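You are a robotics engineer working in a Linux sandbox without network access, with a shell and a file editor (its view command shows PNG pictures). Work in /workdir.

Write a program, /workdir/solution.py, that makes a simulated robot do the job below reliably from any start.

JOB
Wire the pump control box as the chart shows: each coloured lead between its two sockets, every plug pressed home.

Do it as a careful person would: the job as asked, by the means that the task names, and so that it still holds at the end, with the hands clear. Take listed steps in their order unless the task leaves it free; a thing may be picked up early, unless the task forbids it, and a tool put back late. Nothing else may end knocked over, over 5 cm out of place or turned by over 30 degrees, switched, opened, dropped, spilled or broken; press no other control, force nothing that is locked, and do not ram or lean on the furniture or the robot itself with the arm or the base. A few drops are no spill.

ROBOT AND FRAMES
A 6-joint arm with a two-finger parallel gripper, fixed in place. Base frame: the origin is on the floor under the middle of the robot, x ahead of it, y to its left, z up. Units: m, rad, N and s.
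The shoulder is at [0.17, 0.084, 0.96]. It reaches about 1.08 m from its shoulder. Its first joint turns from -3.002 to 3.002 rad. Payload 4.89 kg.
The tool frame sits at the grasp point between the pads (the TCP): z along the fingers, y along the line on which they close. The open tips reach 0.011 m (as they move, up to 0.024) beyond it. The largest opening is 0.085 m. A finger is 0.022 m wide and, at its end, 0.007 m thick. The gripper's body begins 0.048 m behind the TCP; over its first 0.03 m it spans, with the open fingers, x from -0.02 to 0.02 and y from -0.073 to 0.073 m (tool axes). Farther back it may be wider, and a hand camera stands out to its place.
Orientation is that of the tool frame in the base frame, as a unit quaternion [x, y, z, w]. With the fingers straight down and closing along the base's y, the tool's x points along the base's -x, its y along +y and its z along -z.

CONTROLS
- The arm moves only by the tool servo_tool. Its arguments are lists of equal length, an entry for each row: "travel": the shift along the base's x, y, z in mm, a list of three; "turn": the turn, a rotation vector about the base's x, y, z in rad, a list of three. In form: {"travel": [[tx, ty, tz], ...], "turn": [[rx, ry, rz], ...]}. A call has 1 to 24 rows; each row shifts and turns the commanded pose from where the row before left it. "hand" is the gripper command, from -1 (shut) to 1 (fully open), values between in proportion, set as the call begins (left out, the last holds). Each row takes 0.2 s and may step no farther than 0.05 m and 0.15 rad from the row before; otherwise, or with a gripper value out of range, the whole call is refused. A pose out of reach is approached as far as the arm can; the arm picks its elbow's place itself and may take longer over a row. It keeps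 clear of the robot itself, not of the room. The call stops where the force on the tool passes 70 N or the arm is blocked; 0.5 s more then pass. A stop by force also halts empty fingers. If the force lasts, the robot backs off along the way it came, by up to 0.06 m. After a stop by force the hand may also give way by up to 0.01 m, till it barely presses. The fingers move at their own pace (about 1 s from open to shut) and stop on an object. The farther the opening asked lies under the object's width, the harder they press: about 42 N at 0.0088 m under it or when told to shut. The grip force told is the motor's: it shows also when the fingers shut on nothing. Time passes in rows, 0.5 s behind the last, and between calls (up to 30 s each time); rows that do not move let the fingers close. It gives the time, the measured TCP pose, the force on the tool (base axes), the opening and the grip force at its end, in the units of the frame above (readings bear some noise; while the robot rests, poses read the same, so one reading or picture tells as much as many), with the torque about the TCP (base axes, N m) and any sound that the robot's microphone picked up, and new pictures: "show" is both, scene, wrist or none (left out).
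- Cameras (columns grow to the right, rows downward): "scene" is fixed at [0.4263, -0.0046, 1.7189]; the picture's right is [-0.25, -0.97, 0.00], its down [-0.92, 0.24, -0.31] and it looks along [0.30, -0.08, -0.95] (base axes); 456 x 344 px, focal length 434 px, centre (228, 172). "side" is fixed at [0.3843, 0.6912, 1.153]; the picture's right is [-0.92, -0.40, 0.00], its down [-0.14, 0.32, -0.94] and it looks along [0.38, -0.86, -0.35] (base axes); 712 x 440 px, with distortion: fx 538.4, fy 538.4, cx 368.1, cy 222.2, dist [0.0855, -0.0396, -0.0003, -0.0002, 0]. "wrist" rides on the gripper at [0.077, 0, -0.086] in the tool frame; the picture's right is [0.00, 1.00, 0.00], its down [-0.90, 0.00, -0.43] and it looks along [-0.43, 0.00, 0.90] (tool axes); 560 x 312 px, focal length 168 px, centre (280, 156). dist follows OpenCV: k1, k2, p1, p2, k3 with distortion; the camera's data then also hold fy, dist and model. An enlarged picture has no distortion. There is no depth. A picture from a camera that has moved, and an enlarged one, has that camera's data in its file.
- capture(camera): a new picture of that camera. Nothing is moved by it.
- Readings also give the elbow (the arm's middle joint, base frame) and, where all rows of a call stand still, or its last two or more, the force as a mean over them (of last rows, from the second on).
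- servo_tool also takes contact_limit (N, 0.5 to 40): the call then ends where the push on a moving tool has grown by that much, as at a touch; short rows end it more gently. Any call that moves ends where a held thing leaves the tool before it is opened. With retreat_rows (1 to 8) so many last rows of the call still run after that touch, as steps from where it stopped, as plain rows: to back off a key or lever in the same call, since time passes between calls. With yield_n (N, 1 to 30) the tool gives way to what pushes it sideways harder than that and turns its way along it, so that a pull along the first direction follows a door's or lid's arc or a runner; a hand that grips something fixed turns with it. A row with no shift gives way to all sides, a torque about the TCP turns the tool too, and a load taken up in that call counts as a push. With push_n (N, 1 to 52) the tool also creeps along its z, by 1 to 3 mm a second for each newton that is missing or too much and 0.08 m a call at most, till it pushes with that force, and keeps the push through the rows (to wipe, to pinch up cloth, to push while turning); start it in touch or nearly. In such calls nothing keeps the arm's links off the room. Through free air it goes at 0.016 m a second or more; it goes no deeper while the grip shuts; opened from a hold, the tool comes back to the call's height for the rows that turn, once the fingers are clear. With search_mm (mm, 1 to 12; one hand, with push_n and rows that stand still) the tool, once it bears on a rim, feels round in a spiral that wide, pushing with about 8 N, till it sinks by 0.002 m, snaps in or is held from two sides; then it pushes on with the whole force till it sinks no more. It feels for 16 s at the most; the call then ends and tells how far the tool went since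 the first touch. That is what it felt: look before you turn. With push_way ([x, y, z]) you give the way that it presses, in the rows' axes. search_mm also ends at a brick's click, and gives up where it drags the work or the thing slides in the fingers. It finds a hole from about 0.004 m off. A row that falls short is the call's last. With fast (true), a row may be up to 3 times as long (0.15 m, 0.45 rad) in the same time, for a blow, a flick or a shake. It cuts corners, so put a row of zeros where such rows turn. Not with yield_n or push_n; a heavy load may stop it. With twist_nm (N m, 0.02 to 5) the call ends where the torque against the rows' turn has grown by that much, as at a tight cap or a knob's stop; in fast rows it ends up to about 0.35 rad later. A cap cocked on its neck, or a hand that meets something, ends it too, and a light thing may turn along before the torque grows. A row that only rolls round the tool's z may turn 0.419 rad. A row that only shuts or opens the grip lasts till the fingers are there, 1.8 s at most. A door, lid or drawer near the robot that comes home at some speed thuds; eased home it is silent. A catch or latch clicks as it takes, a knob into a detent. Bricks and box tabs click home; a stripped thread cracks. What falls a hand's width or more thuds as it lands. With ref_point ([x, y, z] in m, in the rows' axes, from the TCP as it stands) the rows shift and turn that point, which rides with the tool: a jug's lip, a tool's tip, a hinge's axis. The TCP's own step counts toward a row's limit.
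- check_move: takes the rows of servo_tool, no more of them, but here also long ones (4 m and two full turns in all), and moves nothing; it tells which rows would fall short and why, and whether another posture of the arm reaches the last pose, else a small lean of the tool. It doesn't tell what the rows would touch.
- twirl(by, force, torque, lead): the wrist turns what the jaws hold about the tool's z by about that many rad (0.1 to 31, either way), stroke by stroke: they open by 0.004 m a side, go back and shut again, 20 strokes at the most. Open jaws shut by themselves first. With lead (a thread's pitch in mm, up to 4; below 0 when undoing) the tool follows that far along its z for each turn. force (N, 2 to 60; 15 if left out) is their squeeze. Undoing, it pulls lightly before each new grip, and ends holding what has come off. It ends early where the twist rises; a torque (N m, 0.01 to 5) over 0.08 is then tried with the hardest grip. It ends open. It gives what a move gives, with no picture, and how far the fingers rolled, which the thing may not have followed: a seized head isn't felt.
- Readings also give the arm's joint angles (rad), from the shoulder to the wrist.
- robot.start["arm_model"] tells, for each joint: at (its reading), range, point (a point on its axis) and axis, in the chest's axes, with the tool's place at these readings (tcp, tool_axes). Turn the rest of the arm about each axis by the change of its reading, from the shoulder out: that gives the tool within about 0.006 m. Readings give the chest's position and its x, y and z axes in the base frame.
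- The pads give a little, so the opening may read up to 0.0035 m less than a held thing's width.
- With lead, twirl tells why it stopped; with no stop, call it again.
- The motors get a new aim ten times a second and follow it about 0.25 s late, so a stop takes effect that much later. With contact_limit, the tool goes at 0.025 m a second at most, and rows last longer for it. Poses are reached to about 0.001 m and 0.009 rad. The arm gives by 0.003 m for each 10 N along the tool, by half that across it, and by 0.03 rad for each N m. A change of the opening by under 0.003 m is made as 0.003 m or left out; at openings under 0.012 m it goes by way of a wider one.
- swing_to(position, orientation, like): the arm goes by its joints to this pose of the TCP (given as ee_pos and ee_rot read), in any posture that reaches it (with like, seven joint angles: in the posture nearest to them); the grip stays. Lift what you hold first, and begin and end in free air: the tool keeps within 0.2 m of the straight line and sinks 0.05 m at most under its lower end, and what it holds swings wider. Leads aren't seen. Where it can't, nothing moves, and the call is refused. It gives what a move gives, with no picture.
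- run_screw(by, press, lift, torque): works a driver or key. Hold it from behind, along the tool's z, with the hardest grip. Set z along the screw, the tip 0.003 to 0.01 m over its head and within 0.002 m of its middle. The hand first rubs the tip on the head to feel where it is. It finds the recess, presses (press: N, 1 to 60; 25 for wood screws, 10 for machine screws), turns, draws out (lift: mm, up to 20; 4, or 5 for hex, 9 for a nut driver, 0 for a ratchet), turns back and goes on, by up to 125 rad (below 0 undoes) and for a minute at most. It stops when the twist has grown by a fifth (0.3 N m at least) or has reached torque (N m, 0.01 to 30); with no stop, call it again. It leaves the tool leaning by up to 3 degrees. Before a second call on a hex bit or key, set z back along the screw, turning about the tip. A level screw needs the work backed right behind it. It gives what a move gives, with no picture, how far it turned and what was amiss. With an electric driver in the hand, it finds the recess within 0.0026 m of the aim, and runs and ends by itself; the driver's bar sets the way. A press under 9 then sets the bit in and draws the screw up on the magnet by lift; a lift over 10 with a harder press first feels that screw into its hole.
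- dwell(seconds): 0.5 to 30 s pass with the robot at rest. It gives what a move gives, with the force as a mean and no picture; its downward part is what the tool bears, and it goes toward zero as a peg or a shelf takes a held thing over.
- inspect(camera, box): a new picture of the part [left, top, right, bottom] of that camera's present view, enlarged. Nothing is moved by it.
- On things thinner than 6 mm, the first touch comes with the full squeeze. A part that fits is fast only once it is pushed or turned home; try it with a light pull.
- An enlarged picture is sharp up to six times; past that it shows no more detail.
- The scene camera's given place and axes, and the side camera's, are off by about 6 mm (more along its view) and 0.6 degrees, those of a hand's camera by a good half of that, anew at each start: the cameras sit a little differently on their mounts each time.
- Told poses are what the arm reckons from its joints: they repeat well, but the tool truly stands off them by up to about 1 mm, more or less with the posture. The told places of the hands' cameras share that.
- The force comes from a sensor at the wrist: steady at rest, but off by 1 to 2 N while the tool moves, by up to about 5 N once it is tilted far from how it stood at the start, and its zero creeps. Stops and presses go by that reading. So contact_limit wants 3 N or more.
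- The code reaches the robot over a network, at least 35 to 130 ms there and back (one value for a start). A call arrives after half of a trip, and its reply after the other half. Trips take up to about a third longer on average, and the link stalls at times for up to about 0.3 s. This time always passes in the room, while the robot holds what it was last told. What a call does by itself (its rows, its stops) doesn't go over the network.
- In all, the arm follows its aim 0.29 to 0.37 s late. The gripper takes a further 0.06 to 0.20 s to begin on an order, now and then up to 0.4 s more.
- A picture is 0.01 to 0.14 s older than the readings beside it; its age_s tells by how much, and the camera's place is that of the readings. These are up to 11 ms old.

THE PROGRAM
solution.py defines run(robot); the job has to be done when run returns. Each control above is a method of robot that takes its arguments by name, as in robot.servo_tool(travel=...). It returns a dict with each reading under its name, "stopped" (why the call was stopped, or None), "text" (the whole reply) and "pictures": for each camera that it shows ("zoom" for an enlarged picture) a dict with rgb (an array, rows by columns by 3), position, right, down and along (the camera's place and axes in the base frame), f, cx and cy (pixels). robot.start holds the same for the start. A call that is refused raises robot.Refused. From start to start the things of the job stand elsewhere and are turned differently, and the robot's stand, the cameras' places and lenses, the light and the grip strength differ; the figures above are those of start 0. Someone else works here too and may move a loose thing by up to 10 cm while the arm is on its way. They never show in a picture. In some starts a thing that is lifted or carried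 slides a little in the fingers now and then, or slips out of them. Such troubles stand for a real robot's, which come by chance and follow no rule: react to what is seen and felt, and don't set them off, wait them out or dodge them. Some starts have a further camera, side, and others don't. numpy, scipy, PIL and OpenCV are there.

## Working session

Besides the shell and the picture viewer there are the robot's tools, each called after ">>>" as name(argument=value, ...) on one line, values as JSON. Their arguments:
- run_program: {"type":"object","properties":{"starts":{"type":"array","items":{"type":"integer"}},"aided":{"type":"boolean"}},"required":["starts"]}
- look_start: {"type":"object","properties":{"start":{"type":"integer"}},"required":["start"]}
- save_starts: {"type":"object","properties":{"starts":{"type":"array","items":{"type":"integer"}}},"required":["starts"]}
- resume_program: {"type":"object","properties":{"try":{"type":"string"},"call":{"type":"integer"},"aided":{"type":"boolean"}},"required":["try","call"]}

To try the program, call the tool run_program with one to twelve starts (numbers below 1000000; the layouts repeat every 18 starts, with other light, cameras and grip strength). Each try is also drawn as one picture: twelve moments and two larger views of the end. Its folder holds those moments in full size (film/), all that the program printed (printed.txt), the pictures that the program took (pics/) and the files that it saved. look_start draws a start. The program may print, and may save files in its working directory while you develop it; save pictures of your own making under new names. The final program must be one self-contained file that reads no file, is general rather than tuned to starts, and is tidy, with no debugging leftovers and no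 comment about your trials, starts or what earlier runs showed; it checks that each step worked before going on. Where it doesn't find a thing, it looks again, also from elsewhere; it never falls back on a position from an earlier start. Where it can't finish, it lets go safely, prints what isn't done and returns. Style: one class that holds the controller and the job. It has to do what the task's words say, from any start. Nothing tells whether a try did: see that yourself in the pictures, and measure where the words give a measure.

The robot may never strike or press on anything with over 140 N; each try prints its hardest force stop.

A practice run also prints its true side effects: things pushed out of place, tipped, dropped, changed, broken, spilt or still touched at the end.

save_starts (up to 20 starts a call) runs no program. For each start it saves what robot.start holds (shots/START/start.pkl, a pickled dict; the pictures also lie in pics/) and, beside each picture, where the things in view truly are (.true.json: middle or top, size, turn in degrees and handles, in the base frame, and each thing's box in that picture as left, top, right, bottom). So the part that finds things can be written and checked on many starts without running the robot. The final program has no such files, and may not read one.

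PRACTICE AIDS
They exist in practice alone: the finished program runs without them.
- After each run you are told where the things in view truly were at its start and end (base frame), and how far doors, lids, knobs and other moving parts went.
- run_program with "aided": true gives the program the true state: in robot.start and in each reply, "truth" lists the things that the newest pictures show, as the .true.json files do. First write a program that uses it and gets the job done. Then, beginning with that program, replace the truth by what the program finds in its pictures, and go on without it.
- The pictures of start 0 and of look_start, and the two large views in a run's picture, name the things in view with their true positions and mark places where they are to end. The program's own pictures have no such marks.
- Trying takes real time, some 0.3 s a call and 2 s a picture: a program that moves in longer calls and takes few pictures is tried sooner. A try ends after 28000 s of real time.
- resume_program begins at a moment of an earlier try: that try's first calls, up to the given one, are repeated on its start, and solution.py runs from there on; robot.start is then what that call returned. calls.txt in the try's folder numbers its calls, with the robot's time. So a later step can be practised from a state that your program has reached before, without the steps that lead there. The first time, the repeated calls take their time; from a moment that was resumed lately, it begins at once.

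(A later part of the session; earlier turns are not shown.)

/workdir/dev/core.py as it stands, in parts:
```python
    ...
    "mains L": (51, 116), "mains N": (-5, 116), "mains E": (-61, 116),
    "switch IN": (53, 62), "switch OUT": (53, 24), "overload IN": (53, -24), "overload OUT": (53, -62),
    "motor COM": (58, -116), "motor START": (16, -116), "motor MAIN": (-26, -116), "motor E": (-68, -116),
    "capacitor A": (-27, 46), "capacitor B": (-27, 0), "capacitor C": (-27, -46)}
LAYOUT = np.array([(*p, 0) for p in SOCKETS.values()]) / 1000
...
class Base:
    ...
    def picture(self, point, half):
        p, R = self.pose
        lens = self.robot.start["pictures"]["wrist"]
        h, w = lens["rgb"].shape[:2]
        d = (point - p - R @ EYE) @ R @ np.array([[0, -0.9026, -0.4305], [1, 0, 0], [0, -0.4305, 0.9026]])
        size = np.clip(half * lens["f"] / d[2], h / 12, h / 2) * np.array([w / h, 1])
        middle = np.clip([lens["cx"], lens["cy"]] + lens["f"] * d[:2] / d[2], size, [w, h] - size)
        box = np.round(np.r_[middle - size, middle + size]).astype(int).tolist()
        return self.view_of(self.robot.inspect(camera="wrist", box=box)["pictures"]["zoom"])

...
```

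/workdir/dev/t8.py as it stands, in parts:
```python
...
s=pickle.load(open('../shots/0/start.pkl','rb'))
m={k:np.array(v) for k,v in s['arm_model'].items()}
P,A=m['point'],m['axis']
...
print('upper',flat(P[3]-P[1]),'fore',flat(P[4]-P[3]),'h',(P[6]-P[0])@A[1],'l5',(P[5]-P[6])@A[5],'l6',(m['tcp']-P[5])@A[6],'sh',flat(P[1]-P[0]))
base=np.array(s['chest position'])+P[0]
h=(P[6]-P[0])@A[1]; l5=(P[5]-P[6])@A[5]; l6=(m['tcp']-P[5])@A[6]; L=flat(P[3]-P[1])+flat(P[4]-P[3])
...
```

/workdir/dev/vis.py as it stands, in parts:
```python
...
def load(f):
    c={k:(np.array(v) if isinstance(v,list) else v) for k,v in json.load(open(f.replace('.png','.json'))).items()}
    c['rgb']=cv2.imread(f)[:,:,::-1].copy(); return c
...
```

```bash
cd /workdir/dev; cat > job.py <<'EOF'
"""Wires the pump control box as its chart shows, guided by the wrist camera and by touch."""
from collections import namedtuple
from itertools import product

import cv2
import numpy as np
from scipy.optimize import least_squares
from scipy.spatial.transform import Rotation

UP = np.array([0.0, 0.0, 1.0])

# The box, in mm from the middle of its socket tops: towards its back, towards its left.
SOCKETS = {
    "mains L": (51, 116), "mains N": (-5, 116), "mains E": (-61, 116),
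    "switch IN": (53, 62), "switch OUT": (53, 24), "overload IN": (53, -24), "overload OUT": (53, -62),
    "motor COM": (58, -116), "motor START": (16, -116), "motor MAIN": (-26, -116), "motor E": (-68, -116),
    "capacitor A": (-27, 46), "capacitor B": (-27, 0), "capacitor C": (-27, -46)}
NAMES = list(SOCKETS)
LAYOUT = np.array([(*place, 0) for place in SOCKETS.values()]) / 1000
# Its solid parts as front, back, right, left and top: five socket blocks, then walls, glands and feet.
PARTS = np.array([
    (-87, 87, 96, 136, 0), (26, 87, 4, 82, 0), (26, 87, -82, -4, 0), (-57, 8, -71, 71, 0), (-94, 90, -136, -96, 0),
    (-113, 105, 146, 150, -8), (-113, 105, -150, -146, -8), (-113, -109, -150, 150, -8), (101, 105, -150, 150, -8),
    (23, 47, 150, 168, -10), (23, 47, -168, -150, -10), (-113, 105, -150, 150, -38),
    (-133, 125, 98, 122, -36), (-133, 125, -122, -98, -36)]) / 1000
BOX_HEIGHT = 0.042
CHART_TILT, CHART_SCALE = np.radians(60), 1.135

# A plug is told by its shoulder, where the pin leaves the body, and its axis from there to the cable.
Plug = namedtuple("Plug", "shoulder axis")
PIN, BODY, RADIUS = 0.0095, 0.024, 0.0065
COLOURS = {
    "brown": (0.49, 0.30, 0.21), "red": (0.64, 0.18, 0.18), "orange": (0.58, 0.32, 0.10),
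    "green": (0.22, 0.55, 0.23), "blue": (0.15, 0.29, 0.56), "purple": (0.32, 0.20, 0.48),
    "black": (0.333, 0.333, 0.334)}
BENCH_TINTS = ((0.37, 0.35, 0.28), (0.40, 0.36, 0.24), (0.47, 0.38, 0.15))

# The hand, in tool axes.
EYE = np.array([0.077, 0, -0.086])
EYE_AXES = np.array([[0, -0.9026, -0.4305], [1, 0, 0], [0, -0.4305, 0.9026]])
PAD_CORNER = np.array([-0.011, 0, 0.024])
WIDE, AJAR, SHUT = 0.085, 0.025, 0.0


def unit(v):
    v = np.asarray(v, float)
    return v / (np.linalg.norm(v, axis=-1, keepdims=True) + 1e-12)


def spin(vector):
    return Rotation.from_rotvec(vector).as_matrix()


def frame(z, x):
    z = unit(z)
    x = unit(x - z * np.dot(x, z))
    return np.column_stack([x, np.cross(z, x), z])


def project(view, points):
    d = (points - view["eye"]) @ view["axes"]
    return view["centre"] + view["f"] * d[..., :2] / np.maximum(d[..., 2:], 1e-3)


def sample(image, pixels):
    flat = pixels.reshape(-1, 2).astype(np.float32)
    grid = np.pad(flat, ((0, -len(flat) % 256), (0, 0))).reshape(-1, 256, 2)
    values = cv2.remap(image, grid, None, cv2.INTER_LINEAR, borderMode=cv2.BORDER_REPLICATE)
    return values.reshape(-1, *image.shape[2:])[:len(flat)].reshape(*pixels.shape[:-1], *image.shape[2:])


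def in_view(view, pixels, margin=0):
    height, width = view["rgb"].shape[:2]
    return np.all((pixels >= margin) & (pixels <= np.array([width, height]) - 1 - margin), axis=-1)


def mounted(view, mount):
    """The view with the camera's told place corrected by a shift and a turn in its own axes."""
    eye, axes = view["told"]
    return dict(view, eye=eye + axes @ mount[:3], axes=axes @ spin(mount[3:]))


def plane_grid(origin, axes, half, step):
    a, b = (np.arange(-round(h / step), round(h / step) + 1) * step for h in np.broadcast_to(half, 2))
    return origin + a[:, None, None] * axes[:, 0] + b[None, :, None] * axes[:, 1]


def peaks(score, threshold, size, most):
    rows, cols = np.nonzero((score >= cv2.dilate(score, np.ones((size, size)))) & (score > threshold))
    order = np.argsort(-score[rows, cols])[:most]
    return rows[order], cols[order]


def ring_score(view, grid, step):
    """How much each point of a level grid looks like the middle of a socket's brass ring."""
    pixels = project(view, grid)
    rgb = sample(view["rgb"], pixels)
    yellow = (rgb[..., :2].mean(-1) - rgb[..., 2]) / (rgb.mean(-1) + 40)
    n = round(0.008 / step)
    r = np.hypot(*np.mgrid[-n:n + 1, -n:n + 1]) * step
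    ring = np.clip((0.001 - abs(r - 0.005)) / max(step, 0.0005) + 0.5, 0, 1).astype(np.float32)
    return np.pad(cv2.matchTemplate(yellow, ring, cv2.TM_CCOEFF_NORMED), n) * in_view(view, pixels, 8)


def find_ring(view, point, reach):
    """The middle of the ring within reach of the point and level with it, or None."""
    step = 0.00025
    grid = plane_grid(point, np.eye(3), reach + 0.008, step)
    score = ring_score(view, grid, step)
    r, c = np.unravel_index(np.argmax(score), score.shape)
    if score[r, c] < 0.5 or score[r - 1:r + 2, c - 1:c + 2].min() <= 0:
        return None
    offset = [0.5 * (a - b) / (a - 2 * score[r, c] + b - 1e-9) * step
              for a, b in (score[[r - 1, r + 1], c], score[r, [c - 1, c + 1]])]
    return grid[r, c] + [*offset, 0]


def find_dots(view, origin, axes):
    """The middles of the printed dots on a sheet in the given plane."""
    grid = plane_grid(origin, axes, (0.25, 0.36), 0.001)
    pixels = project(view, grid)
    ink = np.log(sample(view["rgb"], pixels).min(-1) + 25)
    dot = np.clip(np.hypot(*np.mgrid[-13:14, -13:14]) - 7, 0, 1).astype(np.float32)
    score = np.pad(cv2.matchTemplate(ink, dot, cv2.TM_CCOEFF_NORMED), 13) * in_view(view, pixels, 5)
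    return grid[peaks(score, 0.55, 15, 26)]


def match_layout(points, tolerance, scales):
    """Pairs of socket and point for the best way to shift, turn and scale the sockets onto 2-D points."""
    z, m = points @ [1, 1j], LAYOUT[:, :2] @ [1, 1j]
    i, j = np.triu_indices(len(z), 1)
    k, n = np.nonzero(abs(m[:, None] - m) > 0.1)
    turn = (z[j] - z[i])[:, None] / (m[n] - m[k])
    shift = z[i][:, None] - turn * m[k]
    likely = (abs(turn) > scales[0]) & (abs(turn) < scales[1])
    if not likely.any():
        return []
    placed = (turn[likely][:, None] * m + shift[likely][:, None]).astype(np.complex64)
    gap = np.full(placed.shape, np.inf, np.float32)
    for point in z.astype(np.complex64):
        np.minimum(gap, abs(placed - point), out=gap)
    best = np.argmax(np.clip(1 - (gap / tolerance) ** 2, 0, 1).sum(1))
    return [(s, np.argmin(abs(z - placed[best, s]))) for s in np.nonzero(gap[best] < tolerance)[0]]


def tint_distance(rgb, reference):
    """How far white-balanced pixels are from a hue, allowing for some sheen."""
    level = rgb.mean(-1, keepdims=True)
    tint = (rgb - level) / (3 * level + 15)
    reference = np.float32(reference) - np.float32(1 / 3)
    share = np.clip(tint @ reference / (reference @ reference + 1e-9), 0.7, 1.25)
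    return np.linalg.norm(tint - share[..., None] * reference, axis=-1)


def with_colour(view, colour, white):
    """The view with a map, from 0 to 1, of where it shows the colour."""
    rgb = cv2.GaussianBlur(view["rgb"], (0, 0), 0.8) / np.float32(white / white.mean())
    others = [tint for name, tint in COLOURS.items() if name != colour]
    weight = 1
    if colour == "black":
        level = rgb.mean(-1)
        size = int(0.022 * view["f"] / view["range"]) | 1
        around = cv2.morphologyEx(level, cv2.MORPH_CLOSE, np.ones((size, size)))
        weight = np.clip(np.log(0.8 * (around + 5) / (level + 5)) / np.log(1.7), 0, 1)
    else:
        others += BENCH_TINTS
    lead = np.min([tint_distance(rgb, tint) for tint in others], 0) - tint_distance(rgb, COLOURS[colour])
    return dict(view, map=np.float32(weight * np.clip(0.5 + lead / 0.04, 0, 1)))


def plug_outline():
    """Points of a plug's outline: place along it, radius, angle round it and the way out of it."""
    rows = [(s, 6.5, 0, 0, 1) for s in (2, 5, 8, 11, 14, 17, 20, 22.5)]
    rows += [(29, 3.6, 0, 0, 1), (32, 3.0, 0, 0, 1), (36, 2.0, 0, 0, 1), (23.5, 6.2, 35, 1, 0.6)]
    rows += [(0, 6.2, -angle, -1, 0.3) for angle in (35, 50, 60)]
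    rows = np.array(rows + [(s, r, 180 - angle, t, -n) for s, r, angle, t, n in rows], float)
    return rows[:, 0] / 1000, rows[:, 1] / 1000, np.radians(rows[:, 2]), unit(rows[:, 3:])


OUTLINE = plug_outline()


def plug_score(view, shoulder, axis, margin):
    """For many plug poses, how well the view's colour lies inside their outline and ends at it."""
    along, radius, angle, normal = OUTLINE
    sight = unit(shoulder + BODY / 2 * axis - view["eye"])
    side = unit(np.cross(axis, sight))
    lengthwise = np.cross(sight, side)
    rim = np.cross(axis, side)
    rim *= np.sign(np.sum(rim * lengthwise, -1, keepdims=True))
    basis = np.stack([shoulder, axis, side, rim, lengthwise], 1).astype(np.float32)
    none = np.zeros_like(along)
    edge = np.column_stack([none + 1, along, radius * np.cos(angle), radius * np.sin(angle), none])
    out = np.column_stack([none, none, normal[:, 1], none, normal[:, 0]])
    core = [[1, s, 0, 0, 0] for s in (0.003, 0.009, 0.015, 0.021, 0.027)]
    probes = np.vstack([edge - out * np.minimum(margin, radius)[:, None], edge + out * margin, core])
    pixels = project(view, probes.astype(np.float32) @ basis)
    values, seen, n = sample(view["map"], pixels), in_view(view, pixels), len(along)
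    contrast = (values[:, :n] - values[:, n:2 * n]) * (seen[:, :n] & seen[:, n:2 * n])
    return 0.75 * contrast.mean(1) + 0.25 * (values * seen)[:, 2 * n:].mean(1)


def score_of(views, plug):
    return np.mean([plug_score(view, plug.shoulder[None], plug.axis[None], 0.0015)[0] for view in views])


def fit_plug(views, plug, free=np.eye(3), spread=(0.002, 0.15)):
    """The plug's pose bettered by a narrowing random search along the free directions."""
    rng = np.random.default_rng(0)
    mean = np.r_[plug.shoulder + BODY / 2 * plug.axis, plug.axis]
    cov = np.kron(np.diag(spread) ** 2, free.T @ free)
    for margin in (2, 1.5, 1.2, 1, 0.8, 0.6, 0.5, 0.5):
        x = rng.multivariate_normal(mean, cov, 400)
        x[:, 3:] = unit(x[:, 3:])
        score = sum(plug_score(view, x[:, :3] - BODY / 2 * x[:, 3:], x[:, 3:], margin / 1000) for view in views)
        best = x[np.argsort(-score)[:40]]
        mean, cov = best.mean(0), 1.3 * np.cov(best.T)
    return Plug(mean[:3] - BODY / 2 * unit(mean[3:]), unit(mean[3:]))


def middle(plug):
    return plug.shoulder + BODY / 2 * plug.axis


def distinct(views_and_plugs):
    """The plugs from the best scored on, each only once."""
    kept = []
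    for score, plug in sorted(views_and_plugs, key=lambda found: -found[0]):
        if all(np.linalg.norm(middle(plug) - middle(other)) > 0.011 for _, other in kept):
            kept.append((score, plug))
    return kept


def find_plugs(views, points, level):
    """Scored plugs whose middles are among the points; with level, only such as lie flat."""
    thickness = np.zeros(len(points))
    for view in views:
        inside = cv2.distanceTransform(np.uint8(view["map"] > 0.4), cv2.DIST_L2, 5)
        pixels = project(view, points)
        depth = sample(inside, pixels) * ((points - view["eye"]) @ view["axes"][:, 2]) / view["f"]
        keep = in_view(view, pixels) & (depth > 0.003)
        points, thickness = points[keep], (thickness + np.minimum(depth, 0.006))[keep]
        if not len(points):
            return []
    seeds = points[np.argsort(-thickness)]
    seeds = seeds[np.sort(np.unique(np.round(seeds / 0.004), axis=0, return_index=True)[1])][:1200 if level else 400]
    k = np.arange(24 if level else 120)
    rise = 0 * k if level else 1 - (2 * k + 1) / len(k)
    turn = k * (np.pi / 12 if level else 2.39996)
    axes = np.column_stack([np.sqrt(1 - rise ** 2) * np.cos(turn), np.sqrt(1 - rise ** 2) * np.sin(turn), rise])
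    centre, axis = np.repeat(seeds, len(axes), 0), np.tile(axes, (len(seeds), 1))
    shoulder = centre - BODY / 2 * axis
    score = np.mean([plug_score(view, shoulder, axis, 0.0025) for view in views], 0)
    found = []
    while len(found) < 6 and score.max() > 0.3:
        i = np.argmax(score)
        plug = fit_plug(views, Plug(shoulder[i], axis[i]), np.eye(3)[:2 if level else 3])
        found.append((score_of(views, plug), plug))
        score[(np.linalg.norm(centre - centre[i], axis=1) < 0.013) & (axis @ axis[i] > 0)] = 0
    return distinct(found)


def hand_balls(opening):
    """Balls (x, y, z, radius in tool axes) that stand for the fingers, the gripper and its camera."""
    y = opening / 2
    balls = [(x, y + out, z, 0) for x in (-0.011, 0, 0.011)
             for out, z in ((0, 0.0236), (0.007, 0.0236), (0, 0.016), (0.008, 0.016), (0, 0.008), (0.011, 0.008))]
    balls += [(0, y + 0.006, -0.004, 0.012), (0, y + 0.016, -0.022, 0.015), (0, 0.046, -0.045, 0.02),
              (0, 0.03, -0.068, 0.024), (-0.04, 0.004, -0.1, 0.026)]
    balls += [(x, -y, z, r) for x, y, z, r in balls]
    balls += [(0, 0, -0.066, 0.026), (0, 0, -0.1, 0.041), (0, 0, -0.14, 0.045), (0, 0, -0.19, 0.048),
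              (0.083, 0, -0.098, 0.025), (0.055, 0, -0.11, 0.02)]
    return np.array(balls)


def plug_balls(plug):
    return np.array([(*(plug.shoulder + s * plug.axis), r) for s, r in
                     ((-0.007, 0.0025), (0.004, RADIUS), (0.012, RADIUS), (0.02, RADIUS), (0.03, 0.004))])


def grasp_pose(plug, side, pitch):
    """The tool's pose to take a plug from a side, with the fingers at the pitch to its pin."""
    R = frame(-np.cos(pitch) * plug.axis - np.sin(pitch) * side, -np.sin(pitch) * plug.axis + np.cos(pitch) * side)
    corner = plug.shoulder + (0.003 + 0.022 * np.sin(pitch)) * plug.axis - 0.0057 * side
    if pitch > np.pi / 2:
        return corner - 0.02 * plug.axis - R @ (PAD_CORNER * [-1, 1, 1]), R
    return corner - R @ PAD_CORNER, R


def upright_pose(held, point, side):
    """The tool's pose that stands the held plug's shoulder on the point, with the hand to that side."""
    R = frame(UP, side) @ frame(held.axis, -UP).T
    return point - R @ held.shoulder, R


def in_hand(pose, plug):
    p, R = pose
    return Plug((plug.shoulder - p) @ R * [1, 0, 1], unit(plug.axis @ R * [1, 0, 1]))


def in_room(pose, held):
    p, R = pose
    return Plug(p + R @ held.shoulder, R @ held.axis)


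def shifted(pose, by):
    return pose[0] + by, pose[1]


def view_pose(point, side, elevation, distance):
    """The tool's pose from which the camera sees the point a little beyond the fingertips."""
    look, lean = np.radians([elevation, elevation + 6])
    R = frame(-np.cos(lean) * side - np.sin(lean) * UP, np.sin(lean) * side - np.cos(lean) * UP)
    return point + (np.cos(look) * side + np.sin(look) * UP) * distance - R @ EYE, R


class Unfinished(Exception):
    """The job cannot go on."""


class BoxWiring:
    def __init__(self, robot):
        self.robot = robot
        self.state = robot.start
        self.mount = np.zeros(6)
        self.box = None
        self.chart = None
        self.white = np.ones(3)
        self.wiring = {}
        self.seated = set()
        self.loose = {}
        self.overview = []
        self.held = None
        self.measure_arm(robot.start)

    # The arm

    def measure_arm(self, start):
        model = start["arm_model"]
        point, axis = np.array(model["point"]), np.array(model["axis"])
        self.shoulder = np.array(start["chest position"]) + point[0]
        self.upper_arm, self.forearm = np.linalg.norm(np.cross(point[3:5] - point[[1, 3]], axis[1]), axis=1)
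        self.wrist_offset = (point[6] - point[0]) @ axis[1]
        self.wrist_link = (point[5] - point[6]) @ axis[5]
        self.hand_length = (model["tcp"] - point[5]) @ axis[6]
        self.roll_limit = model["range"][6][1] - 0.08

    @property
    def pose(self):
        return np.array(self.state["ee_pos"]), Rotation.from_quat(self.state["ee_rot"]).as_matrix()

    def wrist(self, p, z):
        """For a tool's place and z: the wrist's middle, the axis of the elbow and that of the wrist link."""
        centre = p - self.hand_length * z
        x, y, _ = centre - self.shoulder
        heading = np.arctan2(y, x) - np.arcsin(min(1, self.wrist_offset / np.hypot(x, y)))
        across = np.array([-np.sin(heading), np.cos(heading), 0])
        return centre, across, unit(np.cross(across, z))

    def roll(self, pose):
        p, R = pose
        link = self.wrist(p, R[:, 2])[2]
        return np.arctan2(-link @ R[:, 1], link @ R[:, 0])

    def slack(self, pose):
        """How much farther the arm could stretch at the pose; below 0 where it cannot take it."""
        p, R = pose
        centre, across, link = self.wrist(p, R[:, 2])
        stretch = np.linalg.norm(centre + self.wrist_link * link - self.wrist_offset * across - self.shoulder)
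        if abs(self.roll(pose)) > self.roll_limit or abs(across @ R[:, 2]) > 0.94 or stretch < 0.25:
            return -1
        return self.upper_arm + self.forearm - 0.008 - stretch

    def rows(self, poses, step=0.04):
        """Poses a row apart from the present one through the given ones, without winding up the wrist."""
        rows = []
        for a, b in zip([self.pose] + poses, poses):
            rolls = np.array([self.roll(a), self.roll(b)])
            n = int(np.linalg.norm(b[0] - a[0]) / step) + 1
            while True:
                leg = [a]
                for t in np.arange(1, n + 1) / n:
                    p, z = a[0] + t * (b[0] - a[0]), unit(a[1][:, 2] + t * (b[1][:, 2] - a[1][:, 2]))
                    leg.append((p, frame(z, self.wrist(p, z)[2]) @ spin(UP * (rolls @ [1 - t, t]))))
                turn = max(np.arccos(min(1, (np.sum(u[1] * v[1]) - 1) / 2)) for u, v in zip(leg, leg[1:]))
                if turn < 0.145:
                    break
                n = max(n + 1, int(n * turn / 0.145))
            rows += leg[1:]
        return rows

    def servo(self, poses, step=0.04, **options):
        """Moves straight through the poses; tells whether the move ran to its end."""
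        rows = [self.pose] + self.rows(poses, step)
        travel = [((b[0] - a[0]) * 1000).tolist() for a, b in zip(rows, rows[1:])]
        turn = [Rotation.from_matrix(b[1] @ a[1].T).as_rotvec().tolist() for a, b in zip(rows, rows[1:])]
        for i in range(0, len(travel), 24):
            self.state = self.robot.servo_tool(travel=travel[i:i + 24], turn=turn[i:i + 24], **options)
            if self.state["stopped"]:
                return False
        return True

    def stay(self, rows=1, **options):
        still = [[0, 0, 0]] * rows
        self.state = self.robot.servo_tool(travel=still, turn=still, **options)

    def grip(self, opening):
        if abs(self.state["opening"] - opening) > 0.002:
            self.stay(hand=2 * opening / WIDE - 1)

    # The room

    @property
    def box_axes(self):
        return spin(UP * self.box[3])

    @property
    def front(self):
        return -self.box_axes[:, 0]

    @property
    def bench(self):
        return self.box[2] - BOX_HEIGHT

    def sockets(self, box=None):
        box = self.box if box is None else box
        return box[:3] + LAYOUT @ spin(UP * box[3]).T

    def distance_to_fixtures(self, points):
        """Each point's distance from the box and the chart; below 0 inside them."""
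        u, v, z = ((points - self.box[:3]) @ self.box_axes).T[..., None]
        front, back, right, left, top = PARTS.T
        out = np.array([np.maximum(front - u, u - back), np.maximum(right - v, v - left), z - top])
        distance = (np.linalg.norm(np.maximum(out, 0), axis=0) + np.minimum(out.max(0), 0)).min(1)
        if self.chart is not None:
            origin, axes = self.chart
            _, lateral, off = ((points - origin) @ axes).T
            out = np.array([off - 0.004, abs(lateral) - 0.218, points[:, 2] - origin[2] - 0.145])
            distance = np.minimum(distance, np.linalg.norm(np.maximum(out, 0), axis=0) + np.minimum(out.max(0), 0))
        return distance

    def standing_plugs(self):
        balls = [plug_balls(Plug(point, UP)) for point in self.sockets()[sorted(self.seated)]]
        return np.vstack(balls + [np.zeros((0, 4))])

    def arches(self):
        """Balls along the bows that the cables of the wired leads make."""
        balls = [np.zeros((0, 4))]
        for pair in self.wiring.values():
            if self.seated.issuperset(pair):
                a, b = self.sockets()[list(pair)]
                t = np.linspace(0.1, np.pi - 0.1, 21)[:, None]
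                bow = a + (b - a) * (1 - np.cos(t)) / 2 + UP * (0.035 + 0.062 * np.sin(t) ** 0.7)
                balls.append(np.column_stack([bow, np.full(len(bow), 0.004)]))
        return np.vstack(balls)

    def body(self, pose, opening, held=None):
        """Balls for the hand, the wrist and the held plug at a pose."""
        p, R = pose
        balls = hand_balls(opening) if held is None else np.vstack([hand_balls(2 * RADIUS), plug_balls(held)])
        centre, across, link = self.wrist(p, R[:, 2])
        joint = centre + self.wrist_link * link
        wrist = [(*point, 0.062) for point in (centre, joint, joint - self.wrist_offset * across)]
        return np.vstack([np.column_stack([p + balls[:, :3] @ R.T, balls[:, 3]]), wrist])

    @staticmethod
    def gap(balls, others):
        if not len(others):
            return 1.0
        return (np.linalg.norm(balls[:, None, :3] - others[:, :3], axis=-1) - balls[:, 3:] - others[:, 3]).min()

    def clearance(self, balls):
        """The room between the balls and the box, the chart and the seated plugs."""
        return min((self.distance_to_fixtures(balls[:, :3]) - balls[:, 3]).min(), self.gap(balls, self.standing_plugs()))

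    def within_reach(self, pose):
        """The pose drawn towards the robot till the arm reaches it with ease."""
        for _ in range(20):
            if not -1 < self.slack(pose) < 0.02:
                break
            pose = shifted(pose, 0.015 * unit((self.shoulder - pose[0]) * [1, 1, 0]))
        return pose

    def route_cost(self, route):
        rows = self.rows(route, 0.02)
        if min(self.slack(pose) for pose in rows) < -0.004:
            return np.inf
        arches, cost = self.arches(), 0.02 * len(rows)
        for pose in rows:
            balls = self.body(pose, self.state["opening"], self.held)
            room = min(self.clearance(balls), (balls[:, 2] - balls[:, 3]).min() - self.bench)
            cost += 3 * max(0, 1 - room / 0.015) ** 2 + 0.3 * max(0, 1 - self.gap(balls, arches) / 0.015)
        return cost

    def travel(self, goal, heights=(0, 0.08, 0.14, 0.2)):
        """Goes to the goal by the clearest of a few ways, at these heights over the sockets."""
        routes = []
        for height, out in product(heights, (0, 0.06)):
            corners = [self.within_reach((np.r_[p[:2], max(p[2], self.box[2] + height)] + out * self.front, R))
                       for p, R in (self.pose, goal)]
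            routes.append(corners + [goal] if height or out else [goal])
        costs = [self.route_cost(route) for route in routes]
        return min(costs) < np.inf and self.servo(routes[np.argmin(costs)])

    # Looking

    def picture(self, point, half):
        """An enlarged wrist picture that reaches at least this far round the point."""
        p, R = self.pose
        lens = self.robot.start["pictures"]["wrist"]
        height, width = lens["rgb"].shape[:2]
        d = (point - p - R @ EYE) @ R @ EYE_AXES
        size = np.clip(half * lens["f"] / d[2], height / 12, height / 2) * np.array([width / height, 1])
        centre = np.clip([lens["cx"], lens["cy"]] + lens["f"] * d[:2] / d[2], size, [width, height] - size)
        box = np.round(np.r_[centre - size, centre + size]).astype(int).tolist()
        shot = self.robot.inspect(camera="wrist", box=box)["pictures"]["zoom"]
        axes = np.column_stack([shot[name] for name in ("right", "down", "along")])
        view = {"rgb": shot["rgb"].astype(np.float32), "f": shot["f"], "range": d[2],
                "centre": np.array([shot["cx"], shot["cy"]]) - 0.5, "told": (np.array(shot["position"]), axes)}
        return mounted(view, self.mount)

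    def round_from_front(self, degrees):
        return spin(UP * np.radians(degrees)) @ self.front

    def spot_box(self, view, near):
        """The box's place and turn from its rings in one picture, or None."""
        grid = plane_grid(near, np.eye(3), 0.3, 0.0008)
        points = grid[peaks(ring_score(view, grid, 0.0008), 0.35, 15, 30)]
        pairs = match_layout(points[:, :2], 0.003, (0.7, 1.4))
        if len(pairs) < 8:
            return None
        s, k = np.array(pairs).T
        a, b = LAYOUT[s, :2] @ [1, 1j], points[k, :2] @ [1, 1j]
        yaw = np.angle(np.sum((b - b.mean()) * np.conj(a - a.mean())))
        seen = project(view, points[k])
        return least_squares(lambda box: (project(view, self.sockets(box)[s]) - seen).ravel(),
                             np.r_[points[k].mean(0), yaw]).x

    def find_box(self):
        """Looks where the fixed camera points, then round about, till the sockets are seen."""
        scene = self.robot.start["pictures"]["scene"]
        aim = scene["position"] + scene["along"] * (0.78 - scene["position"][2]) / scene["along"][2]
        towards = -unit(aim * [1, 1, 0])
        self.servo([(np.r_[self.pose[0][:2], 1.1], self.pose[1])])
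        for aside, nearer, elevation in ((0, 0, 75), (0, 0, 58), (0.2, 0, 65), (-0.2, 0, 65), (0, 0.15, 65), (0, -0.15, 55)):
            point = aim + aside * np.cross(UP, towards) + nearer * towards
            self.servo([self.within_reach(view_pose(point, towards, elevation, 0.42))])
            self.box = self.spot_box(self.picture(point, 0.19), point)
            if self.box is not None:
                return
        raise Unfinished("the control box was not found")

    def calibrate(self):
        """Fits the box's place and the camera's mount to the rings as seen from several sides."""
        views = []
        for turn, elevation in ((60, 55), (0, 42), (0, 82), (-60, 55), (-30, 45), (30, 65), (-30, 65)):
            self.travel(self.within_reach(view_pose(self.box[:3], self.round_from_front(turn), elevation, 0.25)))
            views.append(self.picture(self.box[:3], 0.1))
            if len(views) >= 4 and [self.fit_rings(views, reach) for reach in (0.012, 0.004)][1]:
                return
        raise Unfinished("the sockets could not be measured")

    def fit_rings(self, views, reach):
        sightings = []
        for view in views:
            view = mounted(view, self.mount)
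            rings = {s: find_ring(view, point, reach) for s, point in enumerate(self.sockets())}
            rings = {s: ring for s, ring in rings.items() if ring is not None}
            if rings:
                sightings.append((view, list(rings), project(view, np.array(list(rings.values())))))

        def misfit(x):
            sockets = self.sockets(x[6:])
            errors = [(project(mounted(view, x[:6]), sockets[s]) - seen).ravel() * 250 / view["f"]
                      for view, s, seen in sightings]
            return np.concatenate(errors + [x[:3] / 0.003, x[3:6] / 0.006])

        fit = least_squares(misfit, np.r_[self.mount, self.box], loss="soft_l1", x_scale=0.01)
        self.mount, self.box = fit.x[:6], fit.x[6:]
        return len(fit.fun) > 70 and np.median(abs(fit.fun)) < 0.25

    def spot_chart(self, view, near):
        """The chart's place and axes from the dots that stand for the sockets, or None."""
        for yaw in (0, -0.2, 0.2, -0.4, 0.4):
            axes = spin(UP * (self.box[3] + yaw)) @ spin([0, -CHART_TILT, 0])
            dots = find_dots(view, near, axes)
            pairs = match_layout(((dots - near) @ axes)[:, :2], 0.01, (0.8, 1.6))
            if len(pairs) < 11:
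                continue
            s, k = np.array(pairs).T
            seen = project(view, dots[k])
            fit = least_squares(lambda x: (project(view, x[:3] + CHART_SCALE * LAYOUT[s] @ (spin(x[3:]) @ axes).T)
                                           - seen).ravel(), np.r_[near, 0, 0, 0], loss="soft_l1")
            if np.median(abs(fit.fun)) < 1.5:
                return fit.x[:3], spin(fit.x[3:]) @ axes
        return None

    def read_chart(self):
        """Learns from the colours of the chart's dots which lead joins which sockets."""
        near = self.box[:3] - 0.27 * self.front + 0.08 * UP
        for turn, elevation, distance in ((0, 35, 0.5), (15, 45, 0.45), (-15, 45, 0.45), (0, 25, 0.58)):
            self.travel(view_pose(near, self.round_from_front(turn), elevation, distance))
            view = self.picture(near, 0.22)
            self.chart = self.spot_chart(view, near)
            if self.chart is None:
                continue
            origin, axes = self.chart
            image = cv2.blur(view["rgb"], (3, 3))
            margins = np.array([(u, v, 0) for u in np.linspace(-0.1, 0.1, 9) for v in (-0.19, 0.19)])
            self.white = np.median(sample(image, project(view, origin + margins @ axes.T)), 0)
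            dots = sample(image, project(view, origin + CHART_SCALE * LAYOUT @ axes.T)) / self.white * 200
            nearest = np.argmin([tint_distance(dots, tint) for tint in COLOURS.values()], 0)
            wiring = {colour: tuple(np.nonzero(nearest == i)[0]) for i, colour in enumerate(COLOURS)}
            if all(len(pair) == 2 for pair in wiring.values()):
                self.wiring = wiring
                return
        raise Unfinished("the chart could not be read")

    def on_open_bench(self, points):
        """Which points on the bench lie neither under the box nor under the chart."""
        u, v, _ = ((points - self.box[:3]) @ self.box_axes).T
        return ((abs(u + 0.004) > 0.113) | (abs(v) > 0.154)) & (self.distance_to_fixtures(points) > 0.002)

    def survey(self):
        """Looks over the bench from above and notes where each lead's plugs seem to lie."""
        self.grip(WIDE)
        left = self.box_axes[:, 1]
        self.overview = []
        for side in sorted((-1, 1), key=lambda side: -side * (self.pose[0] - self.box[:3]) @ left):
            point = self.box[:3] + 0.28 * side * left - BOX_HEIGHT * UP
            self.travel(self.within_reach(view_pose(point, self.front, 80, 0.45)))
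            self.overview += [self.picture(point + shift * self.front, 0.16) for shift in (-0.13, 0.15)]
        grid = plane_grid(self.box[:3] + (RADIUS - BOX_HEIGHT) * UP, self.box_axes, (0.36, 0.6), 0.002).reshape(-1, 3)
        grid = grid[self.on_open_bench(grid)]
        for colour, pair in self.wiring.items():
            if not self.seated.issuperset(pair):
                found = [found for view in self.overview
                         for found in find_plugs([with_colour(view, colour, self.white)], grid, True)]
                self.loose[colour] = distinct(found)
EOF
cat > t9.py <<'EOF'
from job import *
import pickle,glob,json,re,time
W={0:[177,162,148],17:[217,198,177],1:[225,203,180],12:[180,172,157],13:[176,180,178],15:[155,154,145],3:[194,176,156],4:[249,230,205],5:[201,186,171],7:[184,176,163],8:[168,157,142],9:[188,169,147]}
class R: start=pickle.load(open('../shots/0/start.pkl','rb'))
ims=[]
for f in sorted(glob.glob('../runs/00[89]*/data2.pkl')):
    D=pickle.load(open(f,'rb')); b=BoxWiring(R); b.mount=D['mount']; b.box=D['box']
    n=int(re.search(r'start(\d+)',f).group(1)); t0=time.time()
    b.chart=b.spot_chart(mounted(D['chart'],b.mount),b.box[:3]-0.27*b.front+0.08*UP)
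    T=json.load(open(f'../shots/{n}/pics/000_scene.true.json'))['things']
    grid = plane_grid(b.box[:3] + (RADIUS - BOX_HEIGHT) * UP, b.box_axes, (0.36, 0.6), 0.002).reshape(-1, 3)
    grid = grid[b.on_open_bench(grid)]
    out=f'{n}: '
    for c in ['black','brown']:
        res=[]
        for v in D['over']:
            v=mounted(v,b.mount); v['range']=0.45; v=with_colour(v,c,np.float32(W[n]))
            res+=find_plugs([v],grid,True)
        res=distinct(res)
        out+=f' {c}['
        for s,p in res[:4]:
            tt=[t for t in T if t['name']==c+' plug']
            e=''
            if tt:
                t=min(tt,key=lambda t:np.linalg.norm(t['centre']-p[0])); d=(p[0]+p[1]*0.0115-t['centre'])
                e=f'/{np.linalg.norm(d[:2])*1000:.0f}/{(np.degrees(np.arctan2(p[1][1],p[1][0]))-t["yaw"])%180-90:.0f}'
            else: e=str(p[0][:2].round(2))
            out+=f'{s:.2f}{e} '
        out+=']'
    print(out,round(time.time()-t0,1))
EOF
python3 t9.py
```

```text
0:  black[0.85/2/-0 0.82/2/-0 0.77/782/-31 0.73/369/58 ] brown[0.99/1/1 0.99/1/1 ] 2.6
17:  black[0.89/2/0 0.78/2/0 0.76/856/-54 0.75/328/40 ] brown[0.99/3/1 0.99/3/2 0.52/95/-8 0.49/61/-10 ] 2.6
1:  black[0.87/1/0 0.84/1/-1 0.73/325/49 0.60/307/0 ] brown[0.98/1/0 0.97/0/0 0.59/14/17 0.54/84/10 ] 1.8
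12:  black[0.90/1/-1 0.89/1/-1 0.76/809/-69 0.75/366/27 ] brown[0.99/1/1 0.98/0/1 0.50/61/17 0.47/105/6 ] 2.5
13:  black[0.86/0/-1 0.86/0/-0 0.74/293/-21 0.74/433/20 ] brown[0.98/1/1 0.98/2/2 ] 2.5
15:  black[0.91/2/0 0.90/2/-0 0.72/822/-62 0.71/342/-4 ] brown[1.00/2/0 0.99/2/1 ] 2.6
3:  black[0.78/354/17 0.77/745/-77 0.76/1/0 0.75/208/21 ] brown[0.99/1/1 0.92/1/-0 0.65/16/18 ] 2.6
4:  black[0.78/309/73 0.75/383/41 0.73/865/-18 0.62/335/21 ] brown[0.97/2/1 0.96/1/1 ] 2.1
5:  black[0.83/4/-1 0.76/704/-48 0.74/447/46 0.73/247/8 ] brown[0.99/1/1 0.98/1/0 0.56/11/3 ] 2.1
7:  black[0.90/2/-1 0.89/2/-1 0.75/797/-53 0.75/350/40 ] brown[1.00/1/2 1.00/0/1 ] 1.8
8:  black[0.84/2/-1 0.77/214/20 0.75/737/-80 0.74/418/22 ] brown[1.00/0/1 0.99/1/2 0.55/49/-25 0.54/101/-37 ] 1.9
9:  black[0.76/713/-63 0.76/394/43 0.58/160/-18 0.57/148/-0 ] brown[0.97/1/1 0.96/1/1 0.57/14/18 0.50/165/11 ] 2.2
```

```bash
cd /workdir/dev; cat > t10.py <<'EOF'
from job import *
import pickle,glob,json,re,time
W={0:[177,162,148],17:[217,198,177],1:[225,203,180],12:[180,172,157],13:[176,180,178],15:[155,154,145],3:[194,176,156],4:[249,230,205],5:[201,186,171],7:[184,176,163],8:[168,157,142],9:[188,169,147]}
ims=[]
for n in (4,9,3):
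    D=pickle.load(open(glob.glob(f'../runs/00[89]_start{n}/data2.pkl')[0],'rb'))
    row=[]
    for v in D['over'][:2]:
        v=mounted(v,D['mount']); v['range']=0.45; v=with_colour(v,'black',np.float32(W[n]))
        row+=[v['rgb'],np.dstack([v['map']*255]*3)]
    ims.append(np.hstack(row[:3]))
cv2.imwrite('m1.png',np.vstack(ims)[:,:,::-1].astype(np.uint8))
EOF
python3 t10.py
```

```text
(no output)
```

View /workdir/dev/m1.png

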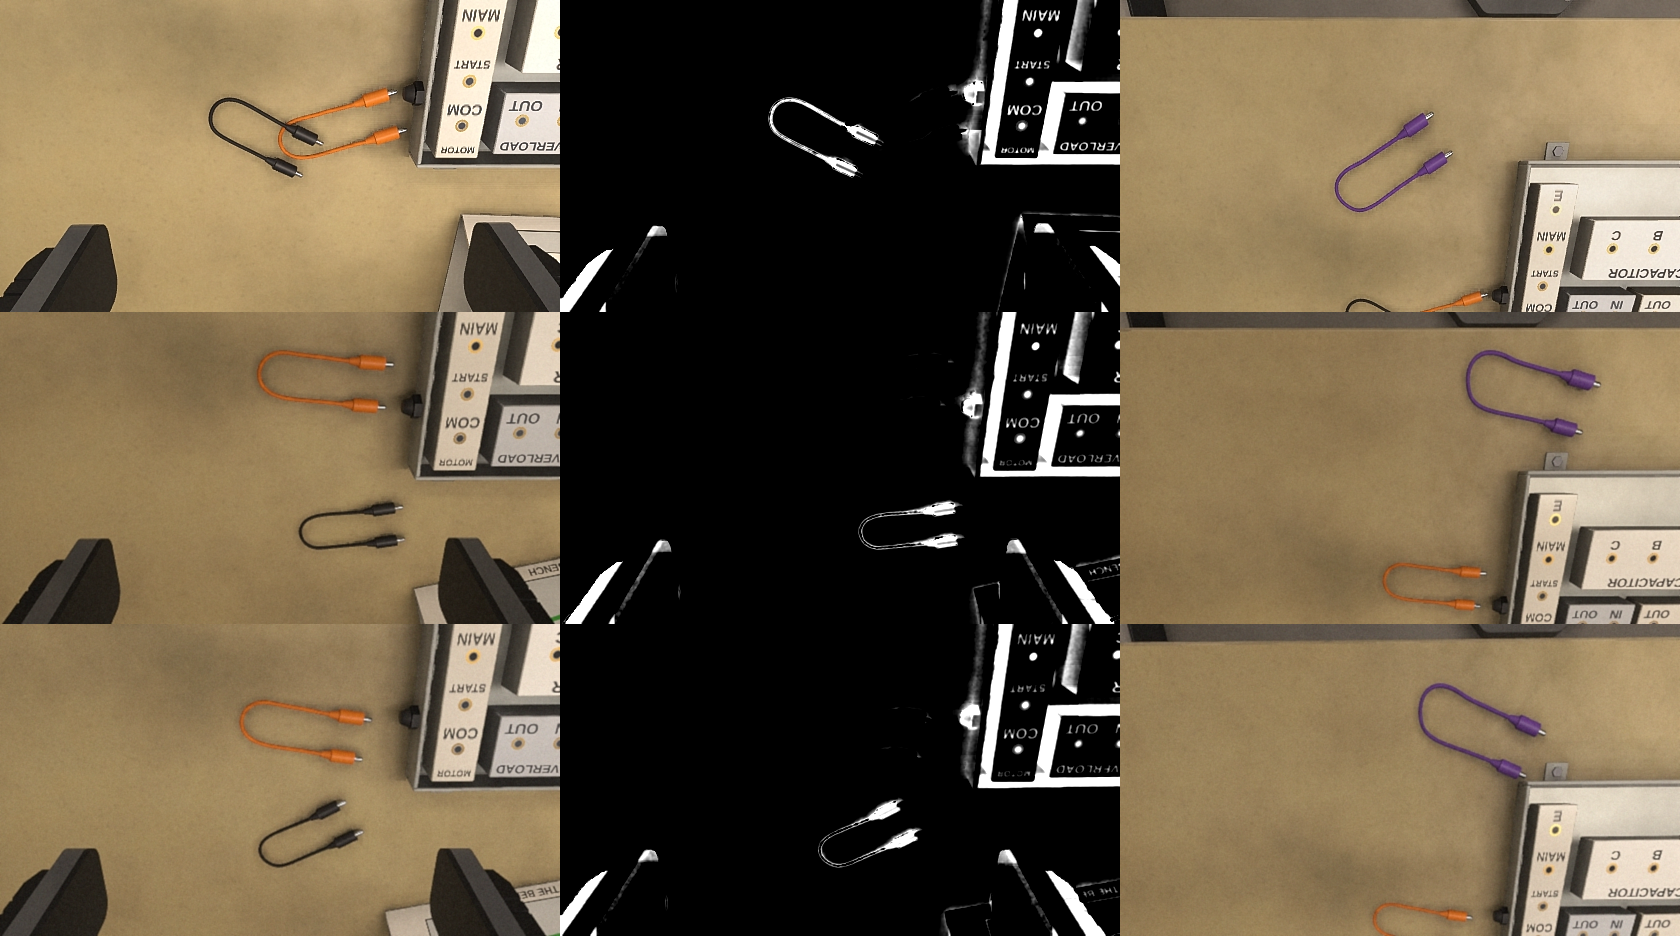

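```bash
cd /workdir/dev; python3 - <<'EOF'
s=open('job.py').read()
a=s.index('def with_colour'); b=s.index('def plug_outline')
s=s[:a]+'''def with_colour(view, colour, white):
    """The view with a map, from 0 to 1, of where it shows the colour; NaN where the fingers hide things."""
    rgb = cv2.GaussianBlur(view["rgb"], (0, 0), 0.8) / np.float32(white / white.mean())
    own = tint_distance(rgb, COLOURS[colour])
    if colour == "black":
        def closed(image, width):
            size = int(width * view["f"] / view["range"]) | 1
            return cv2.morphologyEx(image, cv2.MORPH_CLOSE, np.ones((size, size)))

        level = rgb.mean(-1)
        dark = np.clip(np.log(0.8 * (closed(level, 0.022) + 5) / (level + 5)) / np.log(1.6), 0, 1)
        shown = closed(dark * np.clip((0.14 - own) / 0.04, 0, 1), 0.003)
    else:
        others = [tint for name, tint in COLOURS.items() if name != colour] + list(BENCH_TINTS)
        shown = np.clip(0.5 + (np.min([tint_distance(rgb, tint) for tint in others], 0) - own) / 0.04, 0, 1)
    return dict(view, map=np.float32(np.where(view["fingers"], np.nan, shown)))


def finger_mask(view, pose, opening):
    """Which pixels of a wrist view the fingers cover."""
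    mask = np.zeros(view["rgb"].shape[:2], np.uint8)
    y = opening / 2
    tip = np.sqrt(0.057 ** 2 - (y - RADIUS) ** 2) - 0.032
    outline = ((y - 0.0005, tip), (y + 0.009, tip), (y + 0.022, tip - 0.025), (0.075, -0.05), (y - 0.0005, -0.05))
    for sign in (-1, 1):
        corners = np.array([(x, sign * y, z) for x in (-0.013, 0.013) for y, z in outline])
        pixels = project(view, pose[0] + corners @ pose[1].T)
        cv2.fillConvexPoly(mask, cv2.convexHull(np.int32(pixels)), 1)
    return mask > 0


'''+s[b:]
s=s.replace('''    values, seen, n = sample(view["map"], pixels), in_view(view, pixels), len(along)
    contrast = (values[:, :n] - values[:, n:2 * n]) * (seen[:, :n] & seen[:, n:2 * n])
    return 0.75 * contrast.mean(1) + 0.25 * (values * seen)[:, 2 * n:].mean(1)
''','''    values, n = np.where(in_view(view, pixels), sample(view["map"], pixels), np.nan), len(along)
    contrast = np.nan_to_num(values[:, :n] - values[:, n:2 * n])
    return 0.75 * contrast.mean(1) + 0.25 * np.nan_to_num(values[:, 2 * n:]).mean(1)
''')
s=s.replace('''        return mounted(view, self.mount)

    def round_from''','''        view = mounted(view, self.mount)
        return dict(view, fingers=finger_mask(view, self.pose, self.state["opening"]))

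    def round_from''')
open('job.py','w').write(s)
EOF
sed -i "s/v\['range'\]=0.45;/v['range']=0.45; v['fingers']=finger_mask(v,v['tool'],0.085);/" t9.py t10.py; sed -i "s/np.dstack(\[v\['map'\]\*255\]\*3)/np.dstack([np.nan_to_num(v['map'],nan=0.4)*255]*3)/" t10.py; python3 t9.py; python3 t10.py
```

```text
0:  black[0.95/1/-1 0.94/1/-1 0.72/335/25 0.60/229/9 ] brown[0.99/1/1 0.99/1/1 ] 1.7
17:  black[0.93/3/0 0.93/2/0 0.69/386/-8 0.57/277/-9 ] brown[0.99/3/1 0.99/3/2 0.52/95/-8 0.49/61/-10 ] 1.3
1:  black[0.92/1/-0 0.90/1/-0 0.57/204/9 0.55/259/0 ] brown[0.98/1/0 0.97/0/0 0.59/14/17 0.54/84/10 ] 1.4
12:  black[0.92/1/-1 0.90/1/-1 0.55/288/-24 0.55/206/-22 ] brown[0.99/1/1 0.98/0/1 0.50/61/17 0.47/105/6 ] 1.3
13:  black[0.86/0/-0 0.85/0/-1 0.73/293/-21 0.62/266/-29 ] brown[0.98/1/1 0.98/2/2 ] 1.3
15:  black[0.93/2/-0 0.89/2/-0 0.71/342/-4 0.59/233/-20 ] brown[1.00/2/0 0.99/2/1 ] 1.2
3:  black[0.87/1/-0 0.84/2/-0 0.72/339/-20 0.57/232/-33 ] brown[0.99/1/1 0.92/1/-0 0.65/16/18 ] 1.6
4:  black[0.94/1/-0 0.91/2/4 0.74/383/41 0.63/210/39 ] brown[0.97/2/1 0.96/1/1 ] 1.5
5:  black[0.93/4/-1 0.89/4/-0 0.73/247/10 0.60/224/7 ] brown[0.99/1/1 0.98/1/0 0.56/11/3 ] 1.7
7:  black[0.92/2/-1 0.91/2/-1 0.66/293/2 0.62/185/2 ] brown[1.00/1/2 1.00/0/1 ] 1.5
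8:  black[0.87/1/-1 0.56/129/-32 0.55/274/-27 0.55/191/-30 ] brown[1.00/0/1 0.99/1/2 0.55/49/-25 0.54/101/-37 ] 2.0
9:  black[0.90/1/-0 0.87/1/-1 0.61/169/-1 0.59/155/-1 ] brown[0.97/1/1 0.96/1/1 0.57/14/18 0.50/165/11 ] 1.6
```

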